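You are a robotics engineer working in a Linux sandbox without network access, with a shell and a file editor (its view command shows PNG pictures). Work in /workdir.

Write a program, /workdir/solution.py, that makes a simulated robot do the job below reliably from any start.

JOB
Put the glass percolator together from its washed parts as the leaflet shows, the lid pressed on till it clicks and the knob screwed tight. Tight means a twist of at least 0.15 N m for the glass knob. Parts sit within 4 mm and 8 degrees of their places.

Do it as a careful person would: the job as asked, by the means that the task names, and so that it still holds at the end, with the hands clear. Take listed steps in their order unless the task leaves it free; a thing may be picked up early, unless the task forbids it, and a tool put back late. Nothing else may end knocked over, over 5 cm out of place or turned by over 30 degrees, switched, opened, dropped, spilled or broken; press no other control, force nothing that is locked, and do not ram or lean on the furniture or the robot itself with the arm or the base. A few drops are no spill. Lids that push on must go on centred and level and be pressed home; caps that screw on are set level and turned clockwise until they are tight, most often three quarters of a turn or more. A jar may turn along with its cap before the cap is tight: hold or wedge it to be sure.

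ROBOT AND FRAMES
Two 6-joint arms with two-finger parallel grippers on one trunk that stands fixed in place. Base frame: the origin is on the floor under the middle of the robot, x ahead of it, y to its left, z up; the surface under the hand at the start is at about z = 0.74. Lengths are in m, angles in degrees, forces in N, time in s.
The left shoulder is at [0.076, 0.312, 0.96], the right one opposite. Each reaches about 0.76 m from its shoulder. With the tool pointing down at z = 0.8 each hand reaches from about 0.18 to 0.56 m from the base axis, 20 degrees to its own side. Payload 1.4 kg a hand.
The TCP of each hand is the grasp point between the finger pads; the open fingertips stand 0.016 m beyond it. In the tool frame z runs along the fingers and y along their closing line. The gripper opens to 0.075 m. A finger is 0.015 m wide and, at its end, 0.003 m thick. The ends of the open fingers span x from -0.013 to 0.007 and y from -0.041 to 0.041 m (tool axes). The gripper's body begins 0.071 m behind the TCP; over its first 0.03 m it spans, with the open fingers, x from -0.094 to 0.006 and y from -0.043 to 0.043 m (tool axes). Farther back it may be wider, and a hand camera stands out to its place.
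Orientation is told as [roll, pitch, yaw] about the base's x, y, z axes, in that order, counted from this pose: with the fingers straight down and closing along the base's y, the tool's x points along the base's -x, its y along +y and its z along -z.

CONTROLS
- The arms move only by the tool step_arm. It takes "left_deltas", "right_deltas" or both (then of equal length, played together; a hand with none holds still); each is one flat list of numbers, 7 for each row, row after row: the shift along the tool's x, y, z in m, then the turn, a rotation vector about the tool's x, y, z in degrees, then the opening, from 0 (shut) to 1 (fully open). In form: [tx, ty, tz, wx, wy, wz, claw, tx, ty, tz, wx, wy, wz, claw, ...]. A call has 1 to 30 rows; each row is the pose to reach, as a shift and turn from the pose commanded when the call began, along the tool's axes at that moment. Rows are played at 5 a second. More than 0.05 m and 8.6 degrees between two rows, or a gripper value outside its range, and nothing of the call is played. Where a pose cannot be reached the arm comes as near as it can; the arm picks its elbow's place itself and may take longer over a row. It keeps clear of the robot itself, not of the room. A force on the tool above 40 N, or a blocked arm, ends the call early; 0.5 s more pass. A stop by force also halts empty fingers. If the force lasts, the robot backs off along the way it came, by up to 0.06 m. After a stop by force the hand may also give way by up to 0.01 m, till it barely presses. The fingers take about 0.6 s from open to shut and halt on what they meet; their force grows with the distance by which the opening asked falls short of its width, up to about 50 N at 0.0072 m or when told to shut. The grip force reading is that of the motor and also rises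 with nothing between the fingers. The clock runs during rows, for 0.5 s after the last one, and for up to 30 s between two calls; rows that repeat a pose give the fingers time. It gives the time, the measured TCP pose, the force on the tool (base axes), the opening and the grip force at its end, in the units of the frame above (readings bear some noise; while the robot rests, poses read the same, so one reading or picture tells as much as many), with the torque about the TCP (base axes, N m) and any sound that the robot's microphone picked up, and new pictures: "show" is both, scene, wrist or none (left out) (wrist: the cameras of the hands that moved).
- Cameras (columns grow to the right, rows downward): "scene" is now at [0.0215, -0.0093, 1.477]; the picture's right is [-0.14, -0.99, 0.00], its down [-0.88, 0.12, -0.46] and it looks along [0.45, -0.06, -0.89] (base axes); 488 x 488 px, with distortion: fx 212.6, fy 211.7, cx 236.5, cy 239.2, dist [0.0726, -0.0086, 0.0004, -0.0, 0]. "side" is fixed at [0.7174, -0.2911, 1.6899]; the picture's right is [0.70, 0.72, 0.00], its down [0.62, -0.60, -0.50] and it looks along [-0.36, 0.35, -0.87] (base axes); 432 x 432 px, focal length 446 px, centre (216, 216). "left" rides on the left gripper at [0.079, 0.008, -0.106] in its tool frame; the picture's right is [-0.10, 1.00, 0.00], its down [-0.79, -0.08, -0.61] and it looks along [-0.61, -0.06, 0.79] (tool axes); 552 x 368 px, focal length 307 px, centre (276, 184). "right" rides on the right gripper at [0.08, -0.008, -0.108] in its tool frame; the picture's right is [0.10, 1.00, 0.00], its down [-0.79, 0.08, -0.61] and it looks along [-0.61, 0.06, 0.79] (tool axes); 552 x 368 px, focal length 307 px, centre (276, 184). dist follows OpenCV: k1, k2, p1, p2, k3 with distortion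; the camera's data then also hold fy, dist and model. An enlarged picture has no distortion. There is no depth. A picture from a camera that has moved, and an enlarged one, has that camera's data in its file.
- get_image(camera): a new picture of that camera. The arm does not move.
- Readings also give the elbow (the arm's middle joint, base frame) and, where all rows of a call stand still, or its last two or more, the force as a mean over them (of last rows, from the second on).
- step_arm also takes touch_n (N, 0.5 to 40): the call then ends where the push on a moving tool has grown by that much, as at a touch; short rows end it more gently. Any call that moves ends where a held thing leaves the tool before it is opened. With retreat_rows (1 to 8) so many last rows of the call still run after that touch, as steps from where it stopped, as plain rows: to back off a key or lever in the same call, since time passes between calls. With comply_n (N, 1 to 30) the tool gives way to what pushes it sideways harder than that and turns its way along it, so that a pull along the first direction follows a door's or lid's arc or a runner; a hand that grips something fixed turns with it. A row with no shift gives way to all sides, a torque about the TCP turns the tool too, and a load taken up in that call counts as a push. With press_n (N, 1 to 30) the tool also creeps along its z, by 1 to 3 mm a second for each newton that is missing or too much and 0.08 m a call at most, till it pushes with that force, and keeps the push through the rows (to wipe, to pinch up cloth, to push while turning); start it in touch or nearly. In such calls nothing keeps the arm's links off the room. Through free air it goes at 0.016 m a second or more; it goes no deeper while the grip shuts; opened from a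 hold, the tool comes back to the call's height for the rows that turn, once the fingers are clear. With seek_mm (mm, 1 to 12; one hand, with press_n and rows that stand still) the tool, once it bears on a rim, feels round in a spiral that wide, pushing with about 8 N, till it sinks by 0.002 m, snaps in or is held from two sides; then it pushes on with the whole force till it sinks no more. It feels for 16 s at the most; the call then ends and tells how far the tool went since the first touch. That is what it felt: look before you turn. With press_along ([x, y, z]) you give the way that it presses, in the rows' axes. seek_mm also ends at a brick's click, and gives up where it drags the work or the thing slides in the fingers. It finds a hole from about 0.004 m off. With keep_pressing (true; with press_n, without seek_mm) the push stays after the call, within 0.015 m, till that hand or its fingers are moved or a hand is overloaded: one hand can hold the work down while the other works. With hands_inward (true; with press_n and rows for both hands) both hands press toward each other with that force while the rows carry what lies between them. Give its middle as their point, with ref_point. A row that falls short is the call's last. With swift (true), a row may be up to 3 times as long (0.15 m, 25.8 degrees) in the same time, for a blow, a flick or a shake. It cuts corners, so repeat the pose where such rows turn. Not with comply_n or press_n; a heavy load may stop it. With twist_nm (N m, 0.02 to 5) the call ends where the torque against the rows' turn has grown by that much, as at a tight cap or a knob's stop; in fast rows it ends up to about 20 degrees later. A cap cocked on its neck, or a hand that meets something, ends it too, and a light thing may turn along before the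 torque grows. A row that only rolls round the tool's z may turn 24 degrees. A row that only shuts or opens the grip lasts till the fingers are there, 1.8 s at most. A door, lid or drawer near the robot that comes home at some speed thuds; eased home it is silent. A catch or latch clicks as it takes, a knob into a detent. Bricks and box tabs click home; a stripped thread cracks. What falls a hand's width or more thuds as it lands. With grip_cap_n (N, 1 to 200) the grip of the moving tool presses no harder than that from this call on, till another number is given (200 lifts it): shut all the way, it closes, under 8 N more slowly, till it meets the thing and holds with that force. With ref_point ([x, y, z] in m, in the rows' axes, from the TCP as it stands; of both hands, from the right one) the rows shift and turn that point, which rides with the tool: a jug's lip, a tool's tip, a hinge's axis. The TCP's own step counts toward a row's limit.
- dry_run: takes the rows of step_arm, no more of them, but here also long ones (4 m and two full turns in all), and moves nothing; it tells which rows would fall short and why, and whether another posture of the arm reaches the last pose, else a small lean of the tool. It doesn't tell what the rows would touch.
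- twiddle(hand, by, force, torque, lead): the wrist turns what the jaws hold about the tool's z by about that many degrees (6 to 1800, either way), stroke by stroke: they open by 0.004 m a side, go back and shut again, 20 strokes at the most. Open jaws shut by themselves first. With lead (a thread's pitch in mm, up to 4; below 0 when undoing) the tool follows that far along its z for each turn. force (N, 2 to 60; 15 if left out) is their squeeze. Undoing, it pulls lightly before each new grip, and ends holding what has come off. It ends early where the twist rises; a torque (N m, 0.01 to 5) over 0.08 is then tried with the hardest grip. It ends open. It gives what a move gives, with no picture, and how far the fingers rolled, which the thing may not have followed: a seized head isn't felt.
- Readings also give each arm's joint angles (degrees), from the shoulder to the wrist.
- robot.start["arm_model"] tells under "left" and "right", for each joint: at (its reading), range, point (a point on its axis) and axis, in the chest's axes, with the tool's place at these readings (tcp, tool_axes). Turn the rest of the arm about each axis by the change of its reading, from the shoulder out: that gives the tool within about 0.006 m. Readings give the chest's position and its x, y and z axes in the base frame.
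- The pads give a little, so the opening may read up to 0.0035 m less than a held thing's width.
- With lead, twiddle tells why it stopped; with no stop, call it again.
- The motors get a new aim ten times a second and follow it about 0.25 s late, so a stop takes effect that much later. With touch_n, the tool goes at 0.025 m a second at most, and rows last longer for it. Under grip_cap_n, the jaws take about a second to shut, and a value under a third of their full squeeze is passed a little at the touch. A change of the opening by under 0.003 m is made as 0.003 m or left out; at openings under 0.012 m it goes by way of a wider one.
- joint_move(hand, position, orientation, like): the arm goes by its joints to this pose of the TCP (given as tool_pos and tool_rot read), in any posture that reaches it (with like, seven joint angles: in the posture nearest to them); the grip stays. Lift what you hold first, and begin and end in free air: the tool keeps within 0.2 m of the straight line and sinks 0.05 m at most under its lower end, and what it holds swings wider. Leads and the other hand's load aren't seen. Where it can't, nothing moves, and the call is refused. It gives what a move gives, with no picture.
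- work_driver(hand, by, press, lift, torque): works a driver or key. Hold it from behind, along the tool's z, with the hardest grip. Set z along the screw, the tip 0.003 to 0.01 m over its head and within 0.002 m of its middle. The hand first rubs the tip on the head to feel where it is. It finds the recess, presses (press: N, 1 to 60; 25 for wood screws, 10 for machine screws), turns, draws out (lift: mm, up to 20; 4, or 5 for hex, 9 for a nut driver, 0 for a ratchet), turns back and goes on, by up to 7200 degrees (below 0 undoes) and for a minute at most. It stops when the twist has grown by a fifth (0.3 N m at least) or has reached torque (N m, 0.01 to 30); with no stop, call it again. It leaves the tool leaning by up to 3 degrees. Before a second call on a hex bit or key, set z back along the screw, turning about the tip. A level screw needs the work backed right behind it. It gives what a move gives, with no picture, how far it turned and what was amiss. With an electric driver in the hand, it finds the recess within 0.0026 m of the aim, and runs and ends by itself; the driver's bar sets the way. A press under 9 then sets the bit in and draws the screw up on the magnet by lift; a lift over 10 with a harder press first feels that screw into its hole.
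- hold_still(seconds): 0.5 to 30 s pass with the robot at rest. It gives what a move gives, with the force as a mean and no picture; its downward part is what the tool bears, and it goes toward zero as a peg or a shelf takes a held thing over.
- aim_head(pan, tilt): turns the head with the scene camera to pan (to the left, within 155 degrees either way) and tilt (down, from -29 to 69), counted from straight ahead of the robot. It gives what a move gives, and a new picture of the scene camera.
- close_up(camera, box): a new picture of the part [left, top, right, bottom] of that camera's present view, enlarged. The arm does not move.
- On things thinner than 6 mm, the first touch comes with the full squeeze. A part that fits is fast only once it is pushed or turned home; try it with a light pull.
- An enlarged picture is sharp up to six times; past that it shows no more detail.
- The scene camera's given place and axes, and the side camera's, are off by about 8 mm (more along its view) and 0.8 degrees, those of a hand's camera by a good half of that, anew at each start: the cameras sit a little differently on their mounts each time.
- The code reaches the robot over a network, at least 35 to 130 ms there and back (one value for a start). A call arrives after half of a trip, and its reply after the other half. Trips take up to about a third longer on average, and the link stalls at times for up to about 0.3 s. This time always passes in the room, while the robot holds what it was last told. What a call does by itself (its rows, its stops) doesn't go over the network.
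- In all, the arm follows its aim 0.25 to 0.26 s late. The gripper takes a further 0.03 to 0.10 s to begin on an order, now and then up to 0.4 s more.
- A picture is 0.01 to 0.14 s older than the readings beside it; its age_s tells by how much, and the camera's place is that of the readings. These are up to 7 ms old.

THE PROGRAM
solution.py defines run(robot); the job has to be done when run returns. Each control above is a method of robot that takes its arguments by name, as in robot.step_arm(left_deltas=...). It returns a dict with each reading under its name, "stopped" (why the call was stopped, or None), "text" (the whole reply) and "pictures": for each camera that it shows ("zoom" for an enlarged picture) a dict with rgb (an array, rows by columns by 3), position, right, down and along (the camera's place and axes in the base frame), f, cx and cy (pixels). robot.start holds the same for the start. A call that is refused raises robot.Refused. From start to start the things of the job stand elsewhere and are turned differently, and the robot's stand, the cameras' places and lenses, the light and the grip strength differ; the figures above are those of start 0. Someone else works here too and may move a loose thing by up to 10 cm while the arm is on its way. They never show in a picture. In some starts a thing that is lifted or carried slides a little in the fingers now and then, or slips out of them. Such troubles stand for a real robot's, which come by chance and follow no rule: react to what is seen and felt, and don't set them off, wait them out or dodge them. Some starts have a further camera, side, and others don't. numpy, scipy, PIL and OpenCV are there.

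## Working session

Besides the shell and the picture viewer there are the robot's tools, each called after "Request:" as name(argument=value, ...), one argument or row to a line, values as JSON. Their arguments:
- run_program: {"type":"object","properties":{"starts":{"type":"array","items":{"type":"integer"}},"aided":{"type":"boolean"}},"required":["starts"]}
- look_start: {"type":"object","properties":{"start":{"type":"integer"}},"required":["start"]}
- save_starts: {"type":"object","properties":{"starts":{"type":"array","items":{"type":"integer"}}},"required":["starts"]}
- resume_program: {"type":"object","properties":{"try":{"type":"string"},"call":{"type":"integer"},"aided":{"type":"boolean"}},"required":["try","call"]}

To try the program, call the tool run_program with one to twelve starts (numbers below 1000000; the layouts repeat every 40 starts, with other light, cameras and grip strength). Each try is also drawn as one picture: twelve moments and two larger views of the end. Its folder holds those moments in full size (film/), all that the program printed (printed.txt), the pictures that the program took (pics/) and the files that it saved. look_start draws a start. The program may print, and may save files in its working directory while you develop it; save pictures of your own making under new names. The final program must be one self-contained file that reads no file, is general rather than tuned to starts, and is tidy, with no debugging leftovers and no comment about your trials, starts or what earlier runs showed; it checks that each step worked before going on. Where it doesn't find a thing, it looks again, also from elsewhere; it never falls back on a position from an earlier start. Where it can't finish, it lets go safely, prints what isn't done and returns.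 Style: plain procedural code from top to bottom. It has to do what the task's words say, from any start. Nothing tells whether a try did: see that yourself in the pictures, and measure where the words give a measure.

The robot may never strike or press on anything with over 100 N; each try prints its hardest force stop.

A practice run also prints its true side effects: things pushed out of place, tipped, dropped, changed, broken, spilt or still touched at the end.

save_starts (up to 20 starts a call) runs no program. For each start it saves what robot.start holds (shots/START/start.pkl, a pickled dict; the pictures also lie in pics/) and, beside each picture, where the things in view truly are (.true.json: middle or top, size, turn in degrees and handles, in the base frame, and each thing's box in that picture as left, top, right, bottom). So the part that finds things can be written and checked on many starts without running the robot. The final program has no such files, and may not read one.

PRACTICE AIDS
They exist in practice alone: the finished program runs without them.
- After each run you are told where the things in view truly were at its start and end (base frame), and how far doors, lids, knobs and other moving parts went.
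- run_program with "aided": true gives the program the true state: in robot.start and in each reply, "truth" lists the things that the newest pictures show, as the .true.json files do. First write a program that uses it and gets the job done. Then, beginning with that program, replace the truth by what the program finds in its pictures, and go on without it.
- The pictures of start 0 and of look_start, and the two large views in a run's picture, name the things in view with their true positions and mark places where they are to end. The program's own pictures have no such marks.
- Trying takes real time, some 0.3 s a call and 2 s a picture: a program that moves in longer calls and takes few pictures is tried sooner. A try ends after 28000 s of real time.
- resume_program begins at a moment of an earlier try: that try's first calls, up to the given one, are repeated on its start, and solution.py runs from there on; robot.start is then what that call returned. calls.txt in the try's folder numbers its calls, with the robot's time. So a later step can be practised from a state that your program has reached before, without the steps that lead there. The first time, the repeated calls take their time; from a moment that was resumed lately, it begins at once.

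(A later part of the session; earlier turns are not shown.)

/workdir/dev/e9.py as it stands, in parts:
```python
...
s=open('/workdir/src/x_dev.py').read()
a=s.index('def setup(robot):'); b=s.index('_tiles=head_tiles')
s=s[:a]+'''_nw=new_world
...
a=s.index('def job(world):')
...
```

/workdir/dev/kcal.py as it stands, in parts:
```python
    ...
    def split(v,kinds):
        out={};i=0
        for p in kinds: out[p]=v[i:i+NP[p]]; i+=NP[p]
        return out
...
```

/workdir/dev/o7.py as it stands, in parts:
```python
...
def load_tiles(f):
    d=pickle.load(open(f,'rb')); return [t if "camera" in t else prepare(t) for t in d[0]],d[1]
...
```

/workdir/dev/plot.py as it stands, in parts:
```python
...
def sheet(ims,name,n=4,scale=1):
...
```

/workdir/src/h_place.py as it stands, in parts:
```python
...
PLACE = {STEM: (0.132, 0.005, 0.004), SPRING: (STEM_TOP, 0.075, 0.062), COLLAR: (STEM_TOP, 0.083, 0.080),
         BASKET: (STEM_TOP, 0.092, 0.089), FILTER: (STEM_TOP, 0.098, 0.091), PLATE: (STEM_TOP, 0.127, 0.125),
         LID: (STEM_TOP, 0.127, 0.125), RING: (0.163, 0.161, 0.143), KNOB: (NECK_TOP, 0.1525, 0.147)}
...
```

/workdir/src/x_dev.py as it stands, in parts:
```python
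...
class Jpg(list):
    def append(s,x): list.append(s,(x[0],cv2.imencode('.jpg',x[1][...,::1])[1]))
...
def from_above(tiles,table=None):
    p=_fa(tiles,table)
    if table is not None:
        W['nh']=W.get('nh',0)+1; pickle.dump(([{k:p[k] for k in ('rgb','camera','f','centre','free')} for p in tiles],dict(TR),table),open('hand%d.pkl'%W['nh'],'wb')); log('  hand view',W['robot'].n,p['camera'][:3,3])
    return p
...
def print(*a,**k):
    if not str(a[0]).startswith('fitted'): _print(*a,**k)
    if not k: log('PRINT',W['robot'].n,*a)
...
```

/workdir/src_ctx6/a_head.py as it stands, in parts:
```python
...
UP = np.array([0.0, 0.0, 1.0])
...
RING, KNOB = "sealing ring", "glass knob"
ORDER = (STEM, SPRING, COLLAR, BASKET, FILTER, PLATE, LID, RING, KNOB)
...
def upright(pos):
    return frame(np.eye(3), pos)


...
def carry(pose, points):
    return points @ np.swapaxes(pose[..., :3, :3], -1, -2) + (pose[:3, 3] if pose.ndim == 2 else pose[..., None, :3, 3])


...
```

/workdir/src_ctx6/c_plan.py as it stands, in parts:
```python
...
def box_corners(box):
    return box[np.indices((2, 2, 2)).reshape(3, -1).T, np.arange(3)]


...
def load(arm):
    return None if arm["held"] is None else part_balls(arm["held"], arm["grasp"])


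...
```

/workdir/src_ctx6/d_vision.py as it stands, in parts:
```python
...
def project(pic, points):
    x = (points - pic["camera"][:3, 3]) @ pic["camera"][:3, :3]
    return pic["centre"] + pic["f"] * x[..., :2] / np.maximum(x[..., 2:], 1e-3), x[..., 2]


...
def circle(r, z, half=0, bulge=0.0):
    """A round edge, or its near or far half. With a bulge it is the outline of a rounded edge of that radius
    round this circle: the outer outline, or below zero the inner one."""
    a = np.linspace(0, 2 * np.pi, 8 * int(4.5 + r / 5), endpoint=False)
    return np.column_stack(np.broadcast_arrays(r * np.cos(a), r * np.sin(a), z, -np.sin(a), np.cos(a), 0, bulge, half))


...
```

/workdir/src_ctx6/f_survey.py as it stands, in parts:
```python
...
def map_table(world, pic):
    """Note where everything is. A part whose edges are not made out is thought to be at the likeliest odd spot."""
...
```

```bash
cd /workdir; cat src/x_dev.py; cat dev/b.sh dev/lg.sh dev/pv.py dev/ed.py dev/o7.py
```

```text
import pickle, time
LOGF=open('log.txt','w')
def log(*a): print(*a,file=LOGF,flush=True)
class Jpg(list):
    def append(s,x): list.append(s,(x[0],cv2.imencode('.jpg',x[1][...,::1])[1]))
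PICS=Jpg(); TR={}; T0=time.time(); W={}
np.set_printoptions(precision=2,suppress=True,linewidth=200)
def truth(cam='scene'):
    r=W['robot'].get_image(camera=cam)
    for t in r.get('truth',[]):
        o=TR.get(t['name'])
        if o and t['name']!=W.get('name') and t['name'] not in W['world']['stack'] and np.linalg.norm(np.subtract(o['centre'],t['centre']))>0.004: log('  MOVED',W['robot'].n,t['name'],o['centre'],t['centre'],o['yaw'],t['yaw'],t['tilt'])
        TR[t['name']]=t
    return r
def tpose(n):
    t=TR[n]; c=np.array(t['centre']); c[2]=t['foot_top_z'][0]
    if n==POT: c-=0.0118*level(t['yaw'])
    return frame(turn(UP*np.radians(t['yaw'])),c)
def note(what,name,**kw):
    s=' '.join('%s=%s'%(k,np.round(1.0*v,2)) for k,v in kw.items())
    if what not in('line','route','stroke') and (what!='twist' or kw['extra']>0.06 or kw['by']<13):
        arm=W['arm']; r=truth(arm['hand']); PICS.append((what+' '+name,r['pictures'][arm['hand']]['rgb']))
        if name in TR:
            t=TR[name]; s+=' true-pot %s z %.0f tilt %s'%(1000*(tpose(name)-tpose(POT))[:2,3],1000*(t['foot_top_z'][0]-TABLE),t['tilt'])
        if arm['held']:
            h=tool_pose(arm)@arm['grasp']; s+=' | bel %s'%(1000*(h-W['world']['parts'][POT])[:3,3])
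        s+=' F %s'%arm['force'].round(0)
        if name==KNOB and KNOB in TR: s+=' yaws %s'%[TR[n]['yaw'] for n in (KNOB,LID,POT)]
        if what=='twist': PICS.pop()
    elif what=='twist': return
    log(' ',W['robot'].n,what,name.split()[1],s)
def overlay(m,pose,pic):
    pts,uv,normal,seen=outline(m,pose,pic); seen&=in_view(pic,pts,uv); im=(255*(pic["rgb"]/255.)**0.8).astype(np.uint8)
    if seen.any():
        off,st=edge_offsets(pic,uv[seen],normal[seen],2)
        for (u,v),o,s in zip(uv[seen],off,st): cv2.circle(im,(int(u*16),int(v*16)),18,(0,255,0) if s>0.4 and abs(o)<1 else (255,0,255),-1,cv2.LINE_AA,4)
    return im
_snap=snap
def snap(arm,*a):
    W['pic']=_snap(arm,*a); return W['pic']
_look=look
def look(arm,name,pose,aside,solids=()):
    r=_look(arm,name,pose,aside,solids); PICS.append(('%s %.2f'%(name,r[1]),overlay(MODELS[name],r[0],W['pic'])))
    if VERB: log('   look',name,'s%.2f'%r[1],'d',1000*carry(r[0]-pose,MODELS[name]['at'].mean(0)),'tilt',np.degrees(r[0][:2,2]))
    return r
_ss=see_stacked
def see_stacked(world,arm,name,*a):
    s=_ss(world,arm,name,*a); p=world['stack'][name]; PICS.append(('in %s %.2f'%(name,s),overlay(MODELS[name],world['parts'][POT]@p,W['pic'])))
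    if VERB: log('   stacked',name,'s%.2f'%s,'top',1000*world['parts'][POT][:3,:3]@carry(p,UP*SIZE[name][1]),'z %.1f'%(p[2,3]*1000),'tilt',np.degrees(p[:2,2]))
    return s
_nw=new_world
def new_world(robot):
    if RESUME: return restore(robot)
    W['robot']=robot; world=_nw(robot); W['world']=world; W['arm']=world['arms']['left']
    for t in robot.start.get('truth',[]): TR[t['name']]=t
    return world
_fm=find_mount
def find_mount(arm):
    if not RESUME: log('mount',round(_fm(arm),2))
_tiles=head_tiles
def head_tiles(robot):
    t=_tiles(robot); truth(); W['ns']=W.get('ns',0)+1
    pickle.dump(([{k:p[k] for k in ('rgb','camera','f','centre','free')} for p in t],dict(TR)),open('tiles.pkl' if W['ns']==1 and not RESUME else 'again%d.pkl'%W['ns'],'wb')); return t
_fa=from_above
def from_above(tiles,table=None):
    p=_fa(tiles,table)
    if table is not None:
        W['nh']=W.get('nh',0)+1; pickle.dump(([{k:p[k] for k in ('rgb','camera','f','centre','free')} for p in tiles],dict(TR),table),open('hand%d.pkl'%W['nh'],'wb')); log('  hand view',W['robot'].n,p['camera'][:3,3])
    return p
_lt=look_tipped
def look_tipped(arm,name,at,aside):
    r=_lt(arm,name,at,aside); PICS.append(('tipped %s %.2f'%(name,r[1]),overlay(MODELS[name],r[0],W['pic']))); log('  tipped',name,'s%.2f'%r[1],'at',r[0][:3,3]*1000,'axis',r[0][:3,2]); return r
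_survey=survey
def survey(world):
    _survey(world); log('survey',{n.split()[1]:(1000*(p-tpose(n))[:3,3]).round().tolist() for n,p in world['parts'].items() if n in TR})
_travel=travel
def travel(world,arm,*a):
    if 'park' not in [f.name for f in __import__('traceback').extract_stack()]: W['arm']=arm
    _travel(world,arm,*a)
_pick=pick
def pick(world,arm,name,*a):
    r=_pick(world,arm,name,*a)
    if r: note('picked',name,grasp=arm['grasp'][:3,3]*1000,open=arm['opening']*1000,pitch=held_pitch(arm),roll=np.degrees(arm['grasp'][1,2]))
    return r
_back=back_off
def back_off(world):
    if world['parts'] and world['stale']: note('trouble',W['name'])
    _back(world)
class Count:
    def __init__(s,r): s.r=r; s.n=0; s.start=r.start; s.Refused=r.Refused
    def __getattr__(s,k):
        f=getattr(s.r,k)
        def g(**kw):
            s.n+=1; out=f(**kw)
            if k!='close_up' and k!='get_image' and (out.get('stopped') or re.search('click|thud|crack|sound|hear|reach',out['text'])): log('  !!',s.n,out.get('stopped'),re.findall('.*(?:click|thud|crack|sound|hear|reach).*',out['text']))
            return out
        return g
import re
def save(tag):
    w=W['world']; w['robot']=None
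    for a in w['arms'].values(): a['robot']=None; a['reply']={k:v for k,v in a['reply'].items() if k!='pictures'}
    pickle.dump((w,TR,W.get('arm',{}).get('hand'),W.get('yaw')),open('state_%d.pkl'%W['robot'].n,'wb')); log('STATE',W['robot'].n,tag)
    for a in w['arms'].values(): a['robot']=W['robot']
    w['robot']=W['robot']
def restore(robot):
    import glob
    w,tr,hand,yaw=pickle.load(open(sorted(glob.glob('/workdir/runs/%s*/state_%d.pkl'%RESUME))[0],'rb')); TR.update(tr); robot.n=RESUME[1]
    w['robot']=robot; W.update(robot=robot,world=w,arm=w['arms'].get(hand,{}),yaw=yaw)
    w.setdefault('failed',[]); w.setdefault('over pot',None); w.setdefault('stale',False)
    for a in w['arms'].values(): a['robot']=robot; a.setdefault('idle',[]); a.setdefault('stiff',[])
    return w
_print=print
def print(*a,**k):
    if not str(a[0]).startswith('fitted'): _print(*a,**k)
    if not k: log('PRINT',W['robot'].n,*a)
_fs=finish_step
def finish_step(world,name):
    if name in world['stack'] and name!=KNOB: return
    if ORDER.index(name)>=UPTO: raise Trouble('upto')
    W['name']=name; save(name); _fs(world,name)
_run=run
def run(robot):
    try:
        _run(Count(robot)); truth(); print('END %.0fs'%(time.time()-T0),[(n.split()[1],round(1000*(TR[n]['foot_top_z'][0]-TABLE)),TR[n]['tilt']) for n in ORDER if n in TR])
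    finally:
        for a in W['world']['arms'].values(): log(a['hand'],'err',a['error'],'kick',a['kick'].ravel())
        pickle.dump(list(PICS),open('pics.pkl','wb')); log('peak MB',__import__('resource').getrusage(0).ru_maxrss//1024)
UPTO=9; VERB=True; RESUME=None
#!/bin/bash
cd /workdir; dev/build.sh $(cd src; ls [a-w]_*.py) "$@"
#!/bin/bash
grep -v "stacked\| line \|   look\|^survey\|STATE\|hand view\|twist\| err \|fitted" /workdir/runs/$1/log.txt | cut -c1-${2:-170}
from lib import *
d=sorted(glob.glob('/workdir/runs/*'))[-1] if sys.argv[1]=='-' else sorted(glob.glob('/workdir/runs/'+sys.argv[1]+'*'))[0]
P=pickle.load(open(d+'/pics.pkl','rb'))
if len(sys.argv)==2: print(d,[(i,t) for i,(t,_) in enumerate(P)]); sys.exit()
idx=[]
for a in sys.argv[2].split(','):
    if re.match(r'^-?\d+$',a): idx.append(int(a))
    elif re.match(r'^-?\d*:-?\d*$',a): idx+=list(range(len(P)))[slice(*[int(x) if x else None for x in a.split(':')])]
    else: idx+=[i for i,(t,_) in enumerate(P) if re.search(a,t)]
ims=[]
for i in idx:
    im=cv2.imdecode(P[i][1],1)
    if im.shape[1]==552: im=np.ascontiguousarray(im[::-1,::-1])
    cv2.putText(im,'%d %s'%(i,P[i][0]),(4,18),0,0.6,(255,255,0),2); ims.append(im)
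n=int(sys.argv[3]) if len(sys.argv)>3 else 4
sheet(ims,'/workdir/tmp/a.png',min(n,len(ims)),min(1,1600/(552*n)))
def sub(f,a,b,n=1):
    s=open('/workdir/src/'+f).read(); assert s.count(a)>=1,(f,a); assert n==0 or s.count(a)==1,('many',f,a); open('/workdir/src/'+f,'w').write(s.replace(a,b))
def fn(f,name,new):
    """replace a top-level function"""
    import re
    s=open('/workdir/src/'+f).read(); m=re.search(r'^def %s\(.*?(?=^\S|\Z)'%name,s,re.S|re.M); assert m,(f,name)
    tail='\n\n\n' if m.end()<len(s) else '\n'
    open('/workdir/src/'+f,'w').write(s[:m.start()]+(new.strip('\n')+tail if new.strip() else '')+s[m.end():])
from sv import *
def load_tiles(f):
    d=pickle.load(open(f,'rb')); return [t if "camera" in t else prepare(t) for t in d[0]],d[1]
def survey_of(f,upto=0):
    tiles,TR=load_tiles(f); w={'arms':{},'stack':{n:upright(UP*PLACE[n][2]) for n in ORDER[:upto]},'not at':[],'margin':0.016}; map_table(w,from_above(tiles)); return w,TR
if __name__=='__main__':
  os.system('rm -f /workdir/tmp/w*.pkl')
  for s in list(logs())[:6]+[('030_start12/again7',2),('034_start3/again2',6),('034_start12/again8',7),('034_start22/again5',7),('034_start0/tiles',0)]:
    t=time.time()
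    w,TR=world_of(s) if isinstance(s,int) else survey_of('/workdir/runs/%s.pkl'%s[0],s[1])
    print(s,'%.1fs'%(time.time()-t),'missing',[n for n in loose_parts(w) if n not in w['parts']],'rough',w['rough'],'boxes',len(w['boxes']),{n.split()[1]:(1000*(p-tpose(TR,n))[:2,3]).round().astype(int).tolist() for n,p in w['parts'].items()},flush=True)
  print(__import__('resource').getrusage(0).ru_maxrss//1024)
```

```bash
cd /workdir; dev/lg.sh 037_start6 200 | tail -60; ls runs/037_start6
```

```text
  156 picked basket grasp=[10.11 -0.15 38.3 ] open=11.8 pitch=-22.2 roll=0.19 true-pot [  75.59 -240.79] z 48 tilt 0 | bel [  77.14 -237.66   47.03] F [0. 0. 0.]
  174 entered basket ok=1.0 true-pot [-1.41  0.21] z 141 tilt 1 | bel [ -1.53  -0.43 141.1 ] F [-2. -1. -0.]
  176 lowered basket  true-pot [-1.41  0.21] z 92 tilt 0 | bel [ 0.27 -0.07 92.34] F [ 1.  1. -0.]
  179 released basket  true-pot [-1.41  0.21] z 89 tilt 0 F [-1. -1. -2.]
  182 route filter cost=3.02 left=0.0 yaw=85.14 pitch=-22.0 goal=0.0
  195 picked filter grasp=[ 3.76  0.08 22.68] open=19.9 pitch=-22.43 roll=-0.38 true-pot [-105.41   -0.79] z 47 tilt 0 | bel [-104.41   -0.14   45.39] F [ 0. -0. -1.]
  224 entered filter ok=1.0 true-pot [-1.41  1.21] z 121 tilt 1 | bel [ -1.85   0.47 121.45] F [0. 0. 0.]
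  226 lowered filter  true-pot [-0.41  1.21] z 99 tilt 1 | bel [  0.03  -0.32 100.02] F [-2. -1. -0.]
  229 released filter  true-pot [-1.41  0.21] z 91 tilt 0 F [ 0.  0. -0.]
  232 route plate cost=0.44 left=1.0 yaw=-12.14 pitch=-28.0 goal=0.0
  249 picked plate grasp=[ 1.48 -0.1  21.65] open=16.9 pitch=-28.02 roll=0.17 true-pot [165.59 248.21] z 44 tilt 0 | bel [163.85 248.07  42.93] F [-0.  0. -0.]
  272 entered plate ok=1.0 true-pot [-1.41  1.21] z 142 tilt 1 | bel [ -1.86  -0.49 142.8 ] F [ 1.  0. -1.]
  274 lowered plate  true-pot [-1.41  2.21] z 126 tilt 1 | bel [ -1.    -0.06 126.49] F [ 1. -0. -1.]
  277 released plate  true-pot [-1.41  2.21] z 125 tilt 0 F [-3.  2. -2.]
  280 route lid cost=0.01 left=0.0 yaw=5.58 pitch=-22.0 goal=0.0
PRINT 284 pot lid: the pot lid is not where it was
  285 trouble lid  true-pot [ -21.41 -226.79] z 0 tilt 0 F [ 1. -1. -1.]
  297 route lid cost=0.39 left=0.0 yaw=-27.88 pitch=-22.0 goal=0.0
  310 picked lid grasp=[ 9.62 -0.   35.01] open=28.8 pitch=-22.42 roll=-0.06 true-pot [ -21.41 -226.79] z 46 tilt 0 | bel [ -20.2  -228.37   46.38] F [-1.  0. -1.]
  334 entered lid ok=1.0 true-pot [-0.41  0.21] z 128 tilt 1 | bel [ -0.19  -1.12 128.12] F [ 1. -1. -1.]
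  335 lowered lid  true-pot [-0.41  0.21] z 128 tilt 1 | bel [ -0.19  -1.12 128.12] F [ 1. -1. -1.]
  !! 340 None ['heard: snap']
  342 pressed lid force=20.0 true-pot [-0.41  0.21] z 125 tilt 0 | bel [ -0.24  -0.17 123.85] F [-1.  0.  2.]
  345 released lid  true-pot [-0.41  0.21] z 125 tilt 0 F [1. 0. 0.]
  346 route ring cost=1.79 left=1.0 yaw=-43.83 pitch=-22.0 goal=0.0
  367 picked ring grasp=[-1.11 16.89 11.42] open=5.0 pitch=-21.29 roll=-2.98 true-pot [-128.41  303.21] z 67 tilt 4 | bel [-131.    299.77   66.43] F [ 0. -1.  0.]
PRINT 376 sealing ring: the left hand does not reach so far
  377 trouble ring  true-pot [-9.41  7.21] z 174 tilt 5 | bel [ -6.72   3.64 177.36] F [-0.  0.  0.]
  394 down ring  true-pot [-70.41 215.21] z 4 tilt 6 | bel [-72.71 211.99   6.36] F [-2. -1.  2.]
  396 route ring cost=0.05 left=0.0 yaw=55.38 pitch=-22.0 goal=0.0
  411 picked ring grasp=[ 5.89 17.48 15.35] open=2.9 pitch=-25.37 roll=-3.27 true-pot [-71.41 214.21] z 44 tilt 4 | bel [-71.3  214.54  51.03] F [1. 3. 1.]
  421 entered ring ok=1.0 true-pot [-1.41  0.21] z 155 tilt 4 | bel [ -1.24  -0.41 156.88] F [1. 0. 0.]
  422 lowered ring  true-pot [-1.41  0.21] z 155 tilt 4 | bel [ -1.24  -0.41 156.88] F [1. 0. 0.]
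  425 released ring  true-pot [-0.41  1.21] z 143 tilt 0 F [-1. -1. -1.]
  430 ring ring flat=0.63 caught=0.49 height=146.34 tilt_=[-1.28 -5.07] true-pot [-0.41  1.21] z 143 tilt 0 F [-0. -1. -1.]
PRINT 467 glass knob: the glass knob is nowhere to be seen
  468 trouble knob  true-pot [ 93.59 -20.79] z 0 tilt 0 F [ 0.  0. -1.] yaws [44.0, 62.0, -92.0]
  514 route knob cost=0.44 left=1.0 yaw=-1.75 pitch=-28.0 goal=0.0
  tipped glass knob s0.14 at [468.19 302.06 769.14] axis [ 0.98  0.19 -0.02]
PRINT 519 glass knob: the glass knob is not where it was
  520 trouble knob  true-pot [ 93.59 -20.79] z 0 tilt 0 F [-0.  0. -1.] yaws [44.0, 62.0, -92.0]
PRINT 567 glass knob: the glass knob is nowhere to be seen
  568 trouble knob  true-pot [ 93.59 -20.79] z 0 tilt 0 F [-1. -1. -0.] yaws [44.0, 62.0, -92.0]
  614 route knob cost=0.88 left=1.0 yaw=28.73 pitch=-28.0 goal=0.0
  tipped glass knob s0.13 at [476.71 285.63 777.18] axis [ 0.94  0.32 -0.05]
PRINT 618 glass knob: the glass knob is not where it was
  619 trouble knob  true-pot [ 93.59 -20.79] z 0 tilt 0 F [-2. -1. -0.] yaws [44.0, 62.0, -92.0]
PRINT 666 glass knob: the glass knob is nowhere to be seen
  667 trouble knob  true-pot [ 93.59 -20.79] z 0 tilt 0 F [-1.  0. -0.] yaws [44.0, 62.0, -92.0]
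  713 route knob cost=0.89 left=1.0 yaw=-31.67 pitch=-28.0 goal=0.0
  tipped glass knob s0.10 at [455.9  298.07 735.15] axis [ 0.95 -0.32  0.02]
PRINT 718 glass knob: the glass knob is not where it was
  719 trouble knob  true-pot [ 93.59 -20.79] z 0 tilt 0 F [-2.  0. -0.] yaws [44.0, 62.0, -92.0]
PRINT 767 glass knob: the glass knob is nowhere to be seen
  768 trouble knob  true-pot [ 93.59 -20.79] z 0 tilt 0 F [ 0. -0. -1.] yaws [44.0, 62.0, -92.0]
PRINT 814 glass knob: the glass knob is nowhere to be seen
  815 trouble knob  true-pot [ 93.59 -20.79] z 0 tilt 0 F [ 1. -1.  1.] yaws [44.0, 62.0, -92.0]
PRINT 816 not done: glass knob
PRINT 817 END 1225s [('stem', 4, 0), ('spring', 62, 0), ('collar', 80, 0), ('basket', 89, 0), ('filter', 91, 0), ('plate', 125, 0), ('lid', 125, 0), ('ring', 143, 0), ('knob', 0, 0)]
peak MB 499
again10.pkl
again2.pkl
again3.pkl
again4.pkl
again5.pkl
again6.pkl
again7.pkl
again8.pkl
again9.pkl
calls.txt
film
film.png
hand1.pkl
hand10.pkl
hand11.pkl
hand12.pkl
hand13.pkl
hand14.pkl
hand15.pkl
hand16.pkl
hand17.pkl
hand18.pkl
hand19.pkl
hand2.pkl
hand20.pkl
hand21.pkl
hand22.pkl
hand23.pkl
hand24.pkl
hand25.pkl
hand26.pkl
hand27.pkl
hand28.pkl
hand29.pkl
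hand3.pkl
hand30.pkl
hand31.pkl
hand32.pkl
hand33.pkl
hand34.pkl
hand35.pkl
hand36.pkl
hand37.pkl
hand38.pkl
hand39.pkl
hand4.pkl
hand40.pkl
hand41.pkl
hand42.pkl
hand43.pkl
hand44.pkl
hand45.pkl
hand46.pkl
hand47.pkl
hand48.pkl
hand49.pkl
hand5.pkl
hand50.pkl
hand51.pkl
hand52.pkl
hand53.pkl
hand54.pkl
hand55.pkl
hand56.pkl
hand57.pkl
hand58.pkl
hand59.pkl
hand6.pkl
hand60.pkl
hand61.pkl
hand62.pkl
hand63.pkl
hand64.pkl
hand7.pkl
hand8.pkl
hand9.pkl
log.txt
pics
pics.pkl
printed.txt
solution.py
state_141.pkl
state_182.pkl
state_232.pkl
state_280.pkl
state_346.pkl
state_430.pkl
state_61.pkl
state_8.pkl
state_95.pkl
tiles.pkl
```

```bash
cd /workdir; dev/lg.sh 037_start10 220
```

```text
mount 0.92
mount 0.94
  20 route stem cost=1.55 left=1.0 yaw=-86.77 pitch=-28.0 goal=0.0
  45 picked stem grasp=[ 46.56   0.34 100.47] open=6.8 pitch=-28.65 roll=-0.18 true-pot [-201.61  303.86] z 57 tilt 1 | bel [-190.86  303.37   59.26] F [-0.  0. -0.]
PRINT 103 pump stem: the pump stem cannot be lined up
  104 trouble stem  true-pot [ 0.39 -2.14] z 36 tilt 3 | bel [ 2.54 -2.02 37.77] F [-0.  1. -1.]
  136 entered stem ok=1.0 true-pot [ 0.39 -0.14] z 26 tilt 0 | bel [-0.82  1.45 25.07] F [ 0. -0. -1.]
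  138 lowered stem  true-pot [-1.61  0.86] z 4 tilt 2 | bel [0.44 0.28 3.46] F [ 0. -1. -1.]
  141 released stem  true-pot [ 1.39 -0.14] z 4 tilt 0 F [-1. -0. -2.]
  143 route spring cost=0.85 left=1.0 yaw=76.97 pitch=-28.0 goal=0.0
  159 picked spring grasp=[ 3.12  0.1  20.22] open=12.8 pitch=-27.9 roll=-0.36 true-pot [-178.61  573.86] z 49 tilt 1 | bel [-167.59  580.96   48.27] F [1. 1. 0.]
  182 entered spring ok=1.0 true-pot [ 0.39 -0.14] z 138 tilt 1 | bel [ -1.08   1.67 137.49] F [-2.  1. -0.]
  184 lowered spring  true-pot [ 0.39 -0.14] z 81 tilt 0 | bel [-0.47  1.01 80.67] F [-1. -0. -0.]
  187 released spring  true-pot [ 0.39 -0.14] z 62 tilt 0 F [ 2. -0.  0.]
  190 route collar cost=0.31 left=1.0 yaw=1.76 pitch=-22.0 goal=0.0
  204 picked collar grasp=[ 1.49 -0.02 19.06] open=18.5 pitch=-21.96 roll=0.31 true-pot [-62.61 351.86] z 48 tilt 0 | bel [-55.79 352.1   45.23] F [1. 0. 1.]
  220 entered collar ok=1.0 true-pot [-1.61  0.86] z 135 tilt 3 | bel [ -2.65   1.77 135.26] F [-2.  2. -2.]
  222 lowered collar  true-pot [-0.61 -0.14] z 80 tilt 1 | bel [ 0.01  0.38 80.19] F [ 0. -1.  1.]
  225 released collar  true-pot [-0.61 -0.14] z 80 tilt 0 F [ 1. -2. -1.]
  228 route basket cost=0.04 left=1.0 yaw=-21.71 pitch=-22.0 goal=0.0
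  240 picked basket grasp=[10.82  0.   39.78] open=11.7 pitch=-22.0 roll=0.13 true-pot [ 56.39 164.86] z 42 tilt 0 | bel [ 59.53 165.5   41.3 ] F [ 0. -1. -1.]
  271 entered basket ok=1.0 true-pot [ 0.39 -0.14] z 140 tilt 1 | bel [ -1.     0.68 140.18] F [ 0. -1. -1.]
  273 lowered basket  true-pot [ 0.39 -0.14] z 94 tilt 0 | bel [-0.14 -0.04 93.81] F [ 1. -1. -1.]
  276 released basket  true-pot [ 0.39 -0.14] z 89 tilt 0 F [ 3. -2.  0.]
  279 route filter cost=2.07 left=1.0 yaw=-18.57 pitch=-40.0 goal=0.0
  299 picked filter grasp=[ 9.61  0.09 21.36] open=20.1 pitch=-40.43 roll=-0.08 true-pot [237.39 135.86] z 31 tilt 1 | bel [243.24 130.61  35.86] F [ 4. -1.  0.]
  313 entered filter ok=1.0 true-pot [-1.61 -0.14] z 119 tilt 1 | bel [ -1.26   1.25 120.2 ] F [-1.  0. -1.]
  315 lowered filter  true-pot [-0.61 -1.14] z 97 tilt 0 | bel [-0.38  0.35 97.63] F [-1. -0.  0.]
  318 released filter  true-pot [-0.61 -0.14] z 91 tilt 0 F [-1.  0. -0.]
  321 route plate cost=0.02 left=1.0 yaw=-0.02 pitch=-22.0 goal=0.0
  334 picked plate grasp=[ 3.5   0.06 20.01] open=16.8 pitch=-22.29 roll=0.2 true-pot [ 84.39 343.86] z 47 tilt 1 | bel [ 89.76 342.55  47.23] F [ 0.  0. -0.]
  363 entered plate ok=1.0 true-pot [-1.61  0.86] z 134 tilt 2 | bel [ -1.98   2.26 134.9 ] F [ 2. -2.  0.]
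  365 lowered plate  true-pot [-0.61 -0.14] z 125 tilt 0 | bel [ -1.04   0.39 124.93] F [1. 0. 0.]
  368 released plate  true-pot [-0.61 -0.14] z 125 tilt 0 F [-0. -1. -0.]
  371 route lid cost=0.31 left=1.0 yaw=-45.76 pitch=-22.0 goal=0.0
  388 picked lid grasp=[ 8.3   0.09 35.71] open=29.1 pitch=-22.37 roll=0.16 true-pot [-111.61  259.86] z 46 tilt 1 | bel [-107.01  261.32   43.87] F [ 0.  0. -0.]
  422 entered lid ok=1.0 true-pot [ 0.39 -1.14] z 128 tilt 1 | bel [ -1.13  -0.42 128.28] F [-0.  0. -2.]
  423 lowered lid  true-pot [ 0.39 -1.14] z 128 tilt 1 | bel [ -1.13  -0.42 128.28] F [-0.  0. -2.]
  !! 427 None ['heard: snap']
  429 pressed lid force=17.0 true-pot [ 0.39 -0.14] z 125 tilt 0 | bel [ -1.8   -0.48 123.94] F [-1.  0.  0.]
  432 released lid  true-pot [ 0.39 -0.14] z 125 tilt 0 F [ 1. -1.  1.]
  433 route ring cost=4.17 left=1.0 yaw=30.03 pitch=10.0 goal=[ 0.37  0.36  0.74 10.93 10.  ]
PRINT 459 sealing ring: the sealing ring is not in the fingers
  460 trouble ring  true-pot [-237.61  425.86] z 11 tilt 21 | bel [-191.5   430.22   66.87] F [-1. -0.  0.]
  473 route ring cost=4.38 left=1.0 yaw=0.28 pitch=10.0 goal=[  0.28   0.21   0.74 -37.26  10.  ]
PRINT 478 sealing ring: the sealing ring is not under the hand
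  479 trouble ring  true-pot [-237.61  425.86] z 11 tilt 21 F [ 0. -0. -0.]
  491 route ring cost=4.85 left=1.0 yaw=60.28 pitch=20.0 goal=[  0.25   0.12   0.74 -58.45  20.  ]
  563 picked ring grasp=[-6.2  17.5  15.86] open=4.3 pitch=24.81 roll=-1.72 true-pot [-194.61  439.86] z 49 tilt 7 | bel [-184.28  442.36   52.82] F [ 1.  0. -0.]
  567 down ring  true-pot [-196.61  153.86] z 0 tilt 1 | bel [-190.95  156.27    1.47] F [ 0. -3.  2.]
  569 route ring cost=0.04 left=0.0 yaw=65.52 pitch=-22.0 goal=0.0
  589 picked ring grasp=[ 2.07 17.45 15.52] open=3.7 pitch=-23.04 roll=-3.44 true-pot [-186.61  156.86] z 45 tilt 2 | bel [-179.34  159.21   45.72] F [-1. -0. -0.]
  599 entered ring ok=1.0 true-pot [-0.61 -0.14] z 155 tilt 4 | bel [ -0.62  -0.56 157.17] F [-2. -2. -1.]
  600 lowered ring  true-pot [-0.61 -0.14] z 155 tilt 4 | bel [ -0.62  -0.56 157.17] F [-2. -2. -1.]
  603 released ring  true-pot [ 0.39 -0.14] z 145 tilt 14 F [ 0.  1. -0.]
  608 ring ring flat=0.14 caught=0.81 height=149.95 tilt_=[-10.03   8.46] true-pot [ 0.39 -0.14] z 145 tilt 14 F [-1. -0. -0.]
  619 ring ring flat=0.81 caught=0.37 height=144.18 tilt_=[-14.81  -3.35] true-pot [ 0.39 -1.14] z 143 tilt 0 F [-0. -2. -0.]
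  619 route knob cost=3.94 left=1.0 yaw=-11.57 pitch=-40.0 goal=0.0
  !! 626 stopped in row 8 (left hand): the arm was blocked (hand on something outside); the commanded pose is now the measured one []
PRINT 626 glass knob: the left arm stopped: stopped in row 8 (left hand): the arm was blocked (hand on something outside); the commanded pose is now the measured one
  627 trouble knob  true-pot [278.39 209.86] z 0 tilt 0 F [ 4. -1.  2.] yaws [-81.0, -10.0, 113.0]
  640 route knob cost=5.41 left=1.0 yaw=-11.57 pitch=-40.0 goal=0.0
PRINT 646 glass knob: the glass knob is not under the hand
  647 trouble knob  true-pot [278.39 209.86] z 0 tilt 0 F [ 3.  0. -2.] yaws [-81.0, -10.0, 113.0]
  660 route knob cost=6.67 left=1.0 yaw=-41.57 pitch=-46.0 goal=[  0.55   0.03   0.74 -58.86 -46.  ]
  !! 667 stopped in row 8 (left hand): the force on the tool passed its limit at 40 N (the readings are from after the stop); the commanded pose is now the measured one []
PRINT 667 glass knob: the left arm stopped: stopped in row 8 (left hand): the force on the tool passed its limit at 40 N (the readings are from after the stop); the commanded pose is now the measured one
  668 trouble knob  true-pot [278.39 208.86] z 0 tilt 0 F [0. 0. 2.] yaws [-81.0, -10.0, 113.0]
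  681 route knob cost=7.17 left=1.0 yaw=-11.67 pitch=-40.0 goal=0.0
  !! 688 stopped in row 11 (left hand): the force on the tool passed its limit at 40 N (the readings are from after the stop); the commanded pose is now the measured one []
PRINT 688 glass knob: the left arm stopped: stopped in row 11 (left hand): the force on the tool passed its limit at 40 N (the readings are from after the stop); the commanded pose is now the measured one
  689 trouble knob  true-pot [278.39 208.86] z 0 tilt 0 F [ 0. -0.  2.] yaws [-81.0, -10.0, 113.0]
  702 route knob cost=8.06 left=1.0 yaw=3.33 pitch=-46.0 goal=[  0.43   0.36   0.74  24.19 -46.  ]
  746 picked knob grasp=[10.99 -0.04 14.91] open=36.9 pitch=-47.62 roll=-0.07 true-pot [273.39 208.86] z 33 tilt 2 | bel [281.33 198.09  36.06] F [ 2.  0. -0.] yaws [-81.0, -10.0, 113.0]
  750 down knob  true-pot [-10.61 394.86] z 0 tilt 2 | bel [ -2.42 394.59  -2.35] F [-1. -1.  3.] yaws [-60.0, -10.0, 113.0]
  752 route knob cost=0.02 left=1.0 yaw=8.63 pitch=-22.0 goal=0.0
  tipped glass knob s0.41 at [437.26 355.88 757.68] axis [ 0.04  0.   -1.  ]
  !! 766 stopped in row 3 (left hand): the force on the tool passed its limit at 40 N (the readings are from after the stop); the commanded pose is now the measured one []
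PRINT 766 glass knob: the left arm stopped: stopped in row 3 (left hand): the force on the tool passed its limit at 40 N (the readings are from after the stop); the commanded pose is now the measured one
  767 trouble knob  true-pot [-10.61 393.86] z 0 tilt 0 F [0. 1. 2.] yaws [-61.0, -10.0, 113.0]
  779 route knob cost=0.46 left=1.0 yaw=-22.16 pitch=-22.0 goal=0.0
  795 picked knob grasp=[ 3.04 -0.14 21.32] open=36.7 pitch=-22.54 roll=0.54 true-pot [ -9.61 393.86] z 45 tilt 0 | bel [ -0.7  390.21  44.11] F [ 0.  1. -1.] yaws [-61.0, -10.0, 113.0]
  834 entered knob ok=1.0 true-pot [-0.61 -1.14] z 155 tilt 1 | bel [ -0.62  -0.6  154.72] F [-1.  2. -1.] yaws [-81.0, -10.0, 113.0]
  835 lowered knob  true-pot [-0.61 -1.14] z 155 tilt 1 | bel [ -0.62  -0.6  154.72] F [-1.  2. -1.] yaws [-81.0, -10.0, 113.0]
  838 released knob  true-pot [ 0.39 -0.14] z 153 tilt 0 F [-1.  2. -1.] yaws [-81.0, -10.0, 113.0]
  840 stroke knob left=0.0 pitch=-10.0 first=94.32 last=-25.68
  1122 tight knob  true-pot [-0.23 -0.98] z 147 tilt 0 F [ 1. -1.  0.] yaws [-103.0, -22.0, 111.0]
PRINT 1124 The percolator is put together.
PRINT 1125 END 1952s [('stem', 4, 0), ('spring', 62, 0), ('collar', 80, 0), ('basket', 89, 0), ('filter', 91, 0), ('plate', 125, 0), ('lid', 125, 0), ('ring', 143, 0), ('knob', 147, 0)]
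peak MB 417
```

```bash
cd /workdir/dev; cat sv.py lib.py; cat > o10.py <<'EOF'
from o7 import *
f=sys.argv[1]; upto=int(sys.argv[2])
tiles,TR=load_tiles('/workdir/runs/%s.pkl'%f)
pic=from_above(tiles)
w={'arms':{},'stack':{n:upright(UP*PLACE[n][2]) for n in ORDER[:upto]},'not at':[],'margin':0.016}; map_table(w,pic)
im=cv2.cvtColor(pic['rgb'],cv2.COLOR_RGB2BGR).copy()
for n,p in w['parts'].items():
    uv=project(pic,p[:3,3])[0]; cv2.circle(im,tuple(uv.astype(int).tolist()),4,(0,255,0),-1); cv2.putText(im,n.split()[1],tuple((uv+6).astype(int).tolist()),0,0.6,(0,255,0),1)
for n,t in TR.items():
    c=np.array(t['centre']); uv=project(pic,c)[0]; cv2.circle(im,tuple(uv.astype(int).tolist()),3,(255,0,255),-1)
for pose,low,high in w['boxes']:
    c=carry(pose,box_corners(np.array([low,high]))); uv=project(pic,c)[0].astype(int)
    for i in range(8):
        for j in range(i):
            if bin(i^j).count('1')==1: cv2.line(im,tuple(uv[i].tolist()),tuple(uv[j].tolist()),(255,255,0),1)
    print(pose.round(3),low,high)
print({n:t['centre'] for n,t in TR.items()})
cv2.imwrite('/workdir/tmp/a.png',cv2.resize(im,None,fx=0.8,fy=0.8,interpolation=cv2.INTER_AREA))
EOF
python3 o10.py 037_start6/again5 8
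```

```text
from lib import *
use('a_head.py','b_arm.py','c_plan.py','d_vision.py','e_eye.py','f_survey.py','g_pick.py','h_place.py')
def logs():
    out={}
    for f in sorted(glob.glob('/workdir/runs/01[23]_*/log.pkl')): out[int(f.split('start')[1].split('/')[0])]=f
    for f in sorted(glob.glob('/workdir/runs/*/tiles.pkl')): out[int(f.split('start')[1].split('/')[0])]=f
    return out
def get(s):
    f=logs()[s]; d=pickle.load(open(f,'rb'))
    tiles=d[0] if 'tiles' in f else [r['pic'] for r in d[0] if r['tag']=='head tile']
    return tiles,d[1]
def tpose(TR,n):
    t=TR[n]; c=np.array(t['centre']); c[2]=t['foot_top_z'][0]
    if n==POT: c-=0.0118*level(t['yaw'])
    return frame(turn(UP*np.radians(t['yaw'])),c)
def world_of(s):
    c='/workdir/tmp/w%d.pkl'%s
    if os.path.exists(c): return pickle.load(open(c,'rb'))
    tiles,TR=get(s); tiles=[t if "camera" in t else prepare(t) for t in tiles]; w={'arms':{},'stack':{},'not at':[],'margin':0.016,'pot top':0.15}; map_table(w,from_above(tiles)); pickle.dump((w,TR),open(c,'wb')); return w,TR
import sys,pickle,glob,types,time,json,os,re
sys.path.insert(0,'/workdir/dev')
from plot import *
def use(*files):
    g=sys._getframe(1).f_globals
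    for f in files: exec(compile(open('/workdir/src/'+f).read(),f,'exec'),g)
np.set_printoptions(precision=2,suppress=True,linewidth=220)
[[ 0.94  0.12  0.31  0.69]
 [-0.11  0.99 -0.04 -0.08]
 [-0.31  0.    0.95  0.74]
 [ 0.    0.    0.    1.  ]] [ 0.   -0.11 -0.02] [0.15 0.32 0.29]
[[ 0.93  0.36  0.    0.88]
 [-0.36  0.93  0.   -0.34]
 [ 0.    0.    1.    0.74]
 [ 0.    0.    0.    1.  ]] [ 0.   -0.21 -0.02] [ 0.15 -0.08  0.29]
{'percolator pot': [0.453, -0.078, 0.806], 'pump stem': [0.452, -0.066, 0.815], 'basket spring': [0.452, -0.066, 0.811], 'brass collar': [0.452, -0.066, 0.824], 'coffee basket': [0.452, -0.066, 0.847], 'mesh filter': [0.452, -0.066, 0.841], 'spreader plate': [0.452, -0.065, 0.872], 'sealing ring': [0.453, -0.065, 0.885], 'pot lid': [0.453, -0.066, 0.881], 'glass knob': [0.547, -0.087, 0.754], 'draining board': [0.333, 0.288, 0.75], 'leaflet': [0.812, 0.005, 0.873], 'coffee bag': [0.863, -0.5, 0.847]}
```

View /workdir/tmp/a.png

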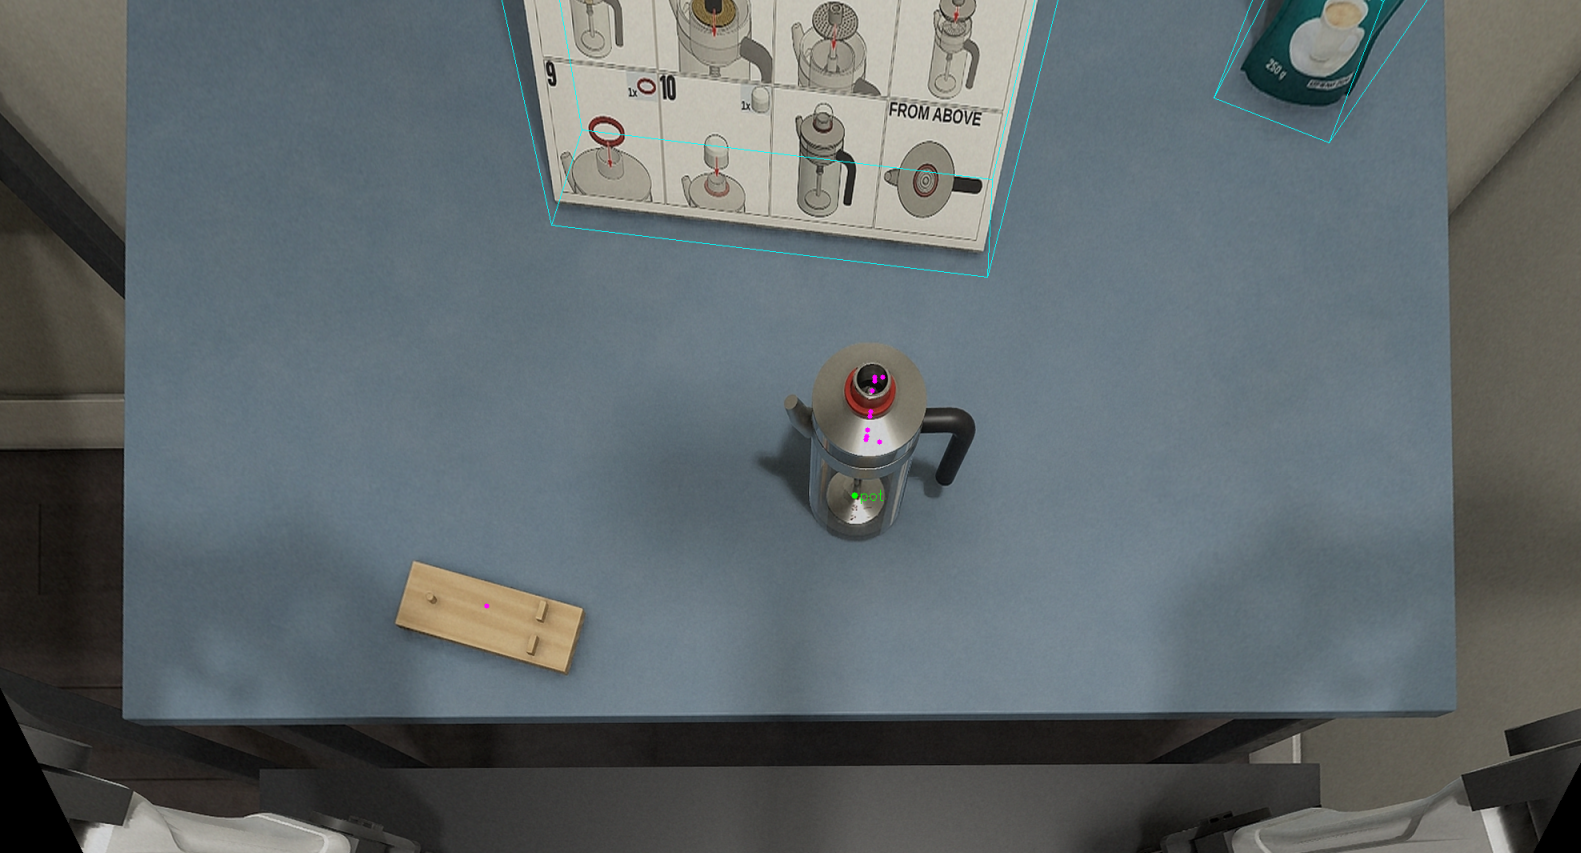

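```bash
cd /workdir/dev; grep -n "^survey\|MOVED\|hand view" ../runs/037_start6/log.txt | head -20 | cut -c1-260; cat > o11.py <<'EOF'
from o7 import *
run=sys.argv[1]; ims=[]
for k in map(int,sys.argv[2].split(',')):
    d=pickle.load(open('/workdir/runs/%s/hand%d.pkl'%(run,k),'rb')); tiles,TR,table=d
    pic=from_above(tiles,table); im=cv2.cvtColor(pic['rgb'],cv2.COLOR_RGB2BGR).copy()
    im[~pic['table']]//=2
    for n,t in TR.items():
        c=np.array(t['centre']); uv=project(pic,c)[0]; cv2.circle(im,tuple(uv.astype(int).tolist()),25 if n==KNOB else 3,(255,0,255),2)
    ims.append(cv2.resize(im,None,fx=0.4,fy=0.4,interpolation=cv2.INTER_AREA))
sheet(ims,'/workdir/tmp/a.png',2,1)
EOF
python3 o11.py 037_start6 1,3,5,6,7,8
```

```text
4:survey {'pot': [-10.0, 5.0, 0.0], 'lid': [-7.0, 6.0, 0.0], 'stem': [-14.0, -1.0, 0.0], 'ring': [-9.0, -2.0, 0.0], 'basket': [-10.0, 8.0, 0.0], 'filter': [-8.0, 2.0, 0.0], 'collar': [-9.0, 2.0, 0.0], 'plate': [-16.0, 1.0, 0.0], 'spring': [-5.0, 3.0, 0.0]}
151:survey {'pot': [-10.0, 5.0, 0.0], 'lid': [-9.0, 6.0, 0.0], 'ring': [-9.0, -2.0, 0.0]}
188:survey {'pot': [-10.0, 4.0, 0.0]}
209:  hand view 436 [0.17 0.17 1.06]
210:  hand view 440 [0.17 0.45 1.07]
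211:  hand view 445 [ 0.18 -0.17  1.06]
212:  hand view 449 [ 0.18 -0.45  1.06]
213:  hand view 454 [0.32 0.17 1.05]
214:  hand view 458 [0.32 0.45 1.05]
215:  hand view 463 [ 0.33 -0.17  1.04]
216:  hand view 467 [ 0.33 -0.45  1.04]
219:survey {'pot': [-10.0, 4.0, 0.0]}
220:  hand view 483 [0.17 0.17 1.06]
221:  hand view 487 [0.17 0.45 1.07]
222:  hand view 492 [ 0.18 -0.17  1.06]
223:  hand view 496 [ 0.18 -0.45  1.06]
224:  hand view 501 [0.32 0.17 1.05]
225:  hand view 505 [0.32 0.45 1.05]
226:  hand view 510 [ 0.33 -0.17  1.05]
227:  hand view 514 [ 0.33 -0.45  1.04]
```

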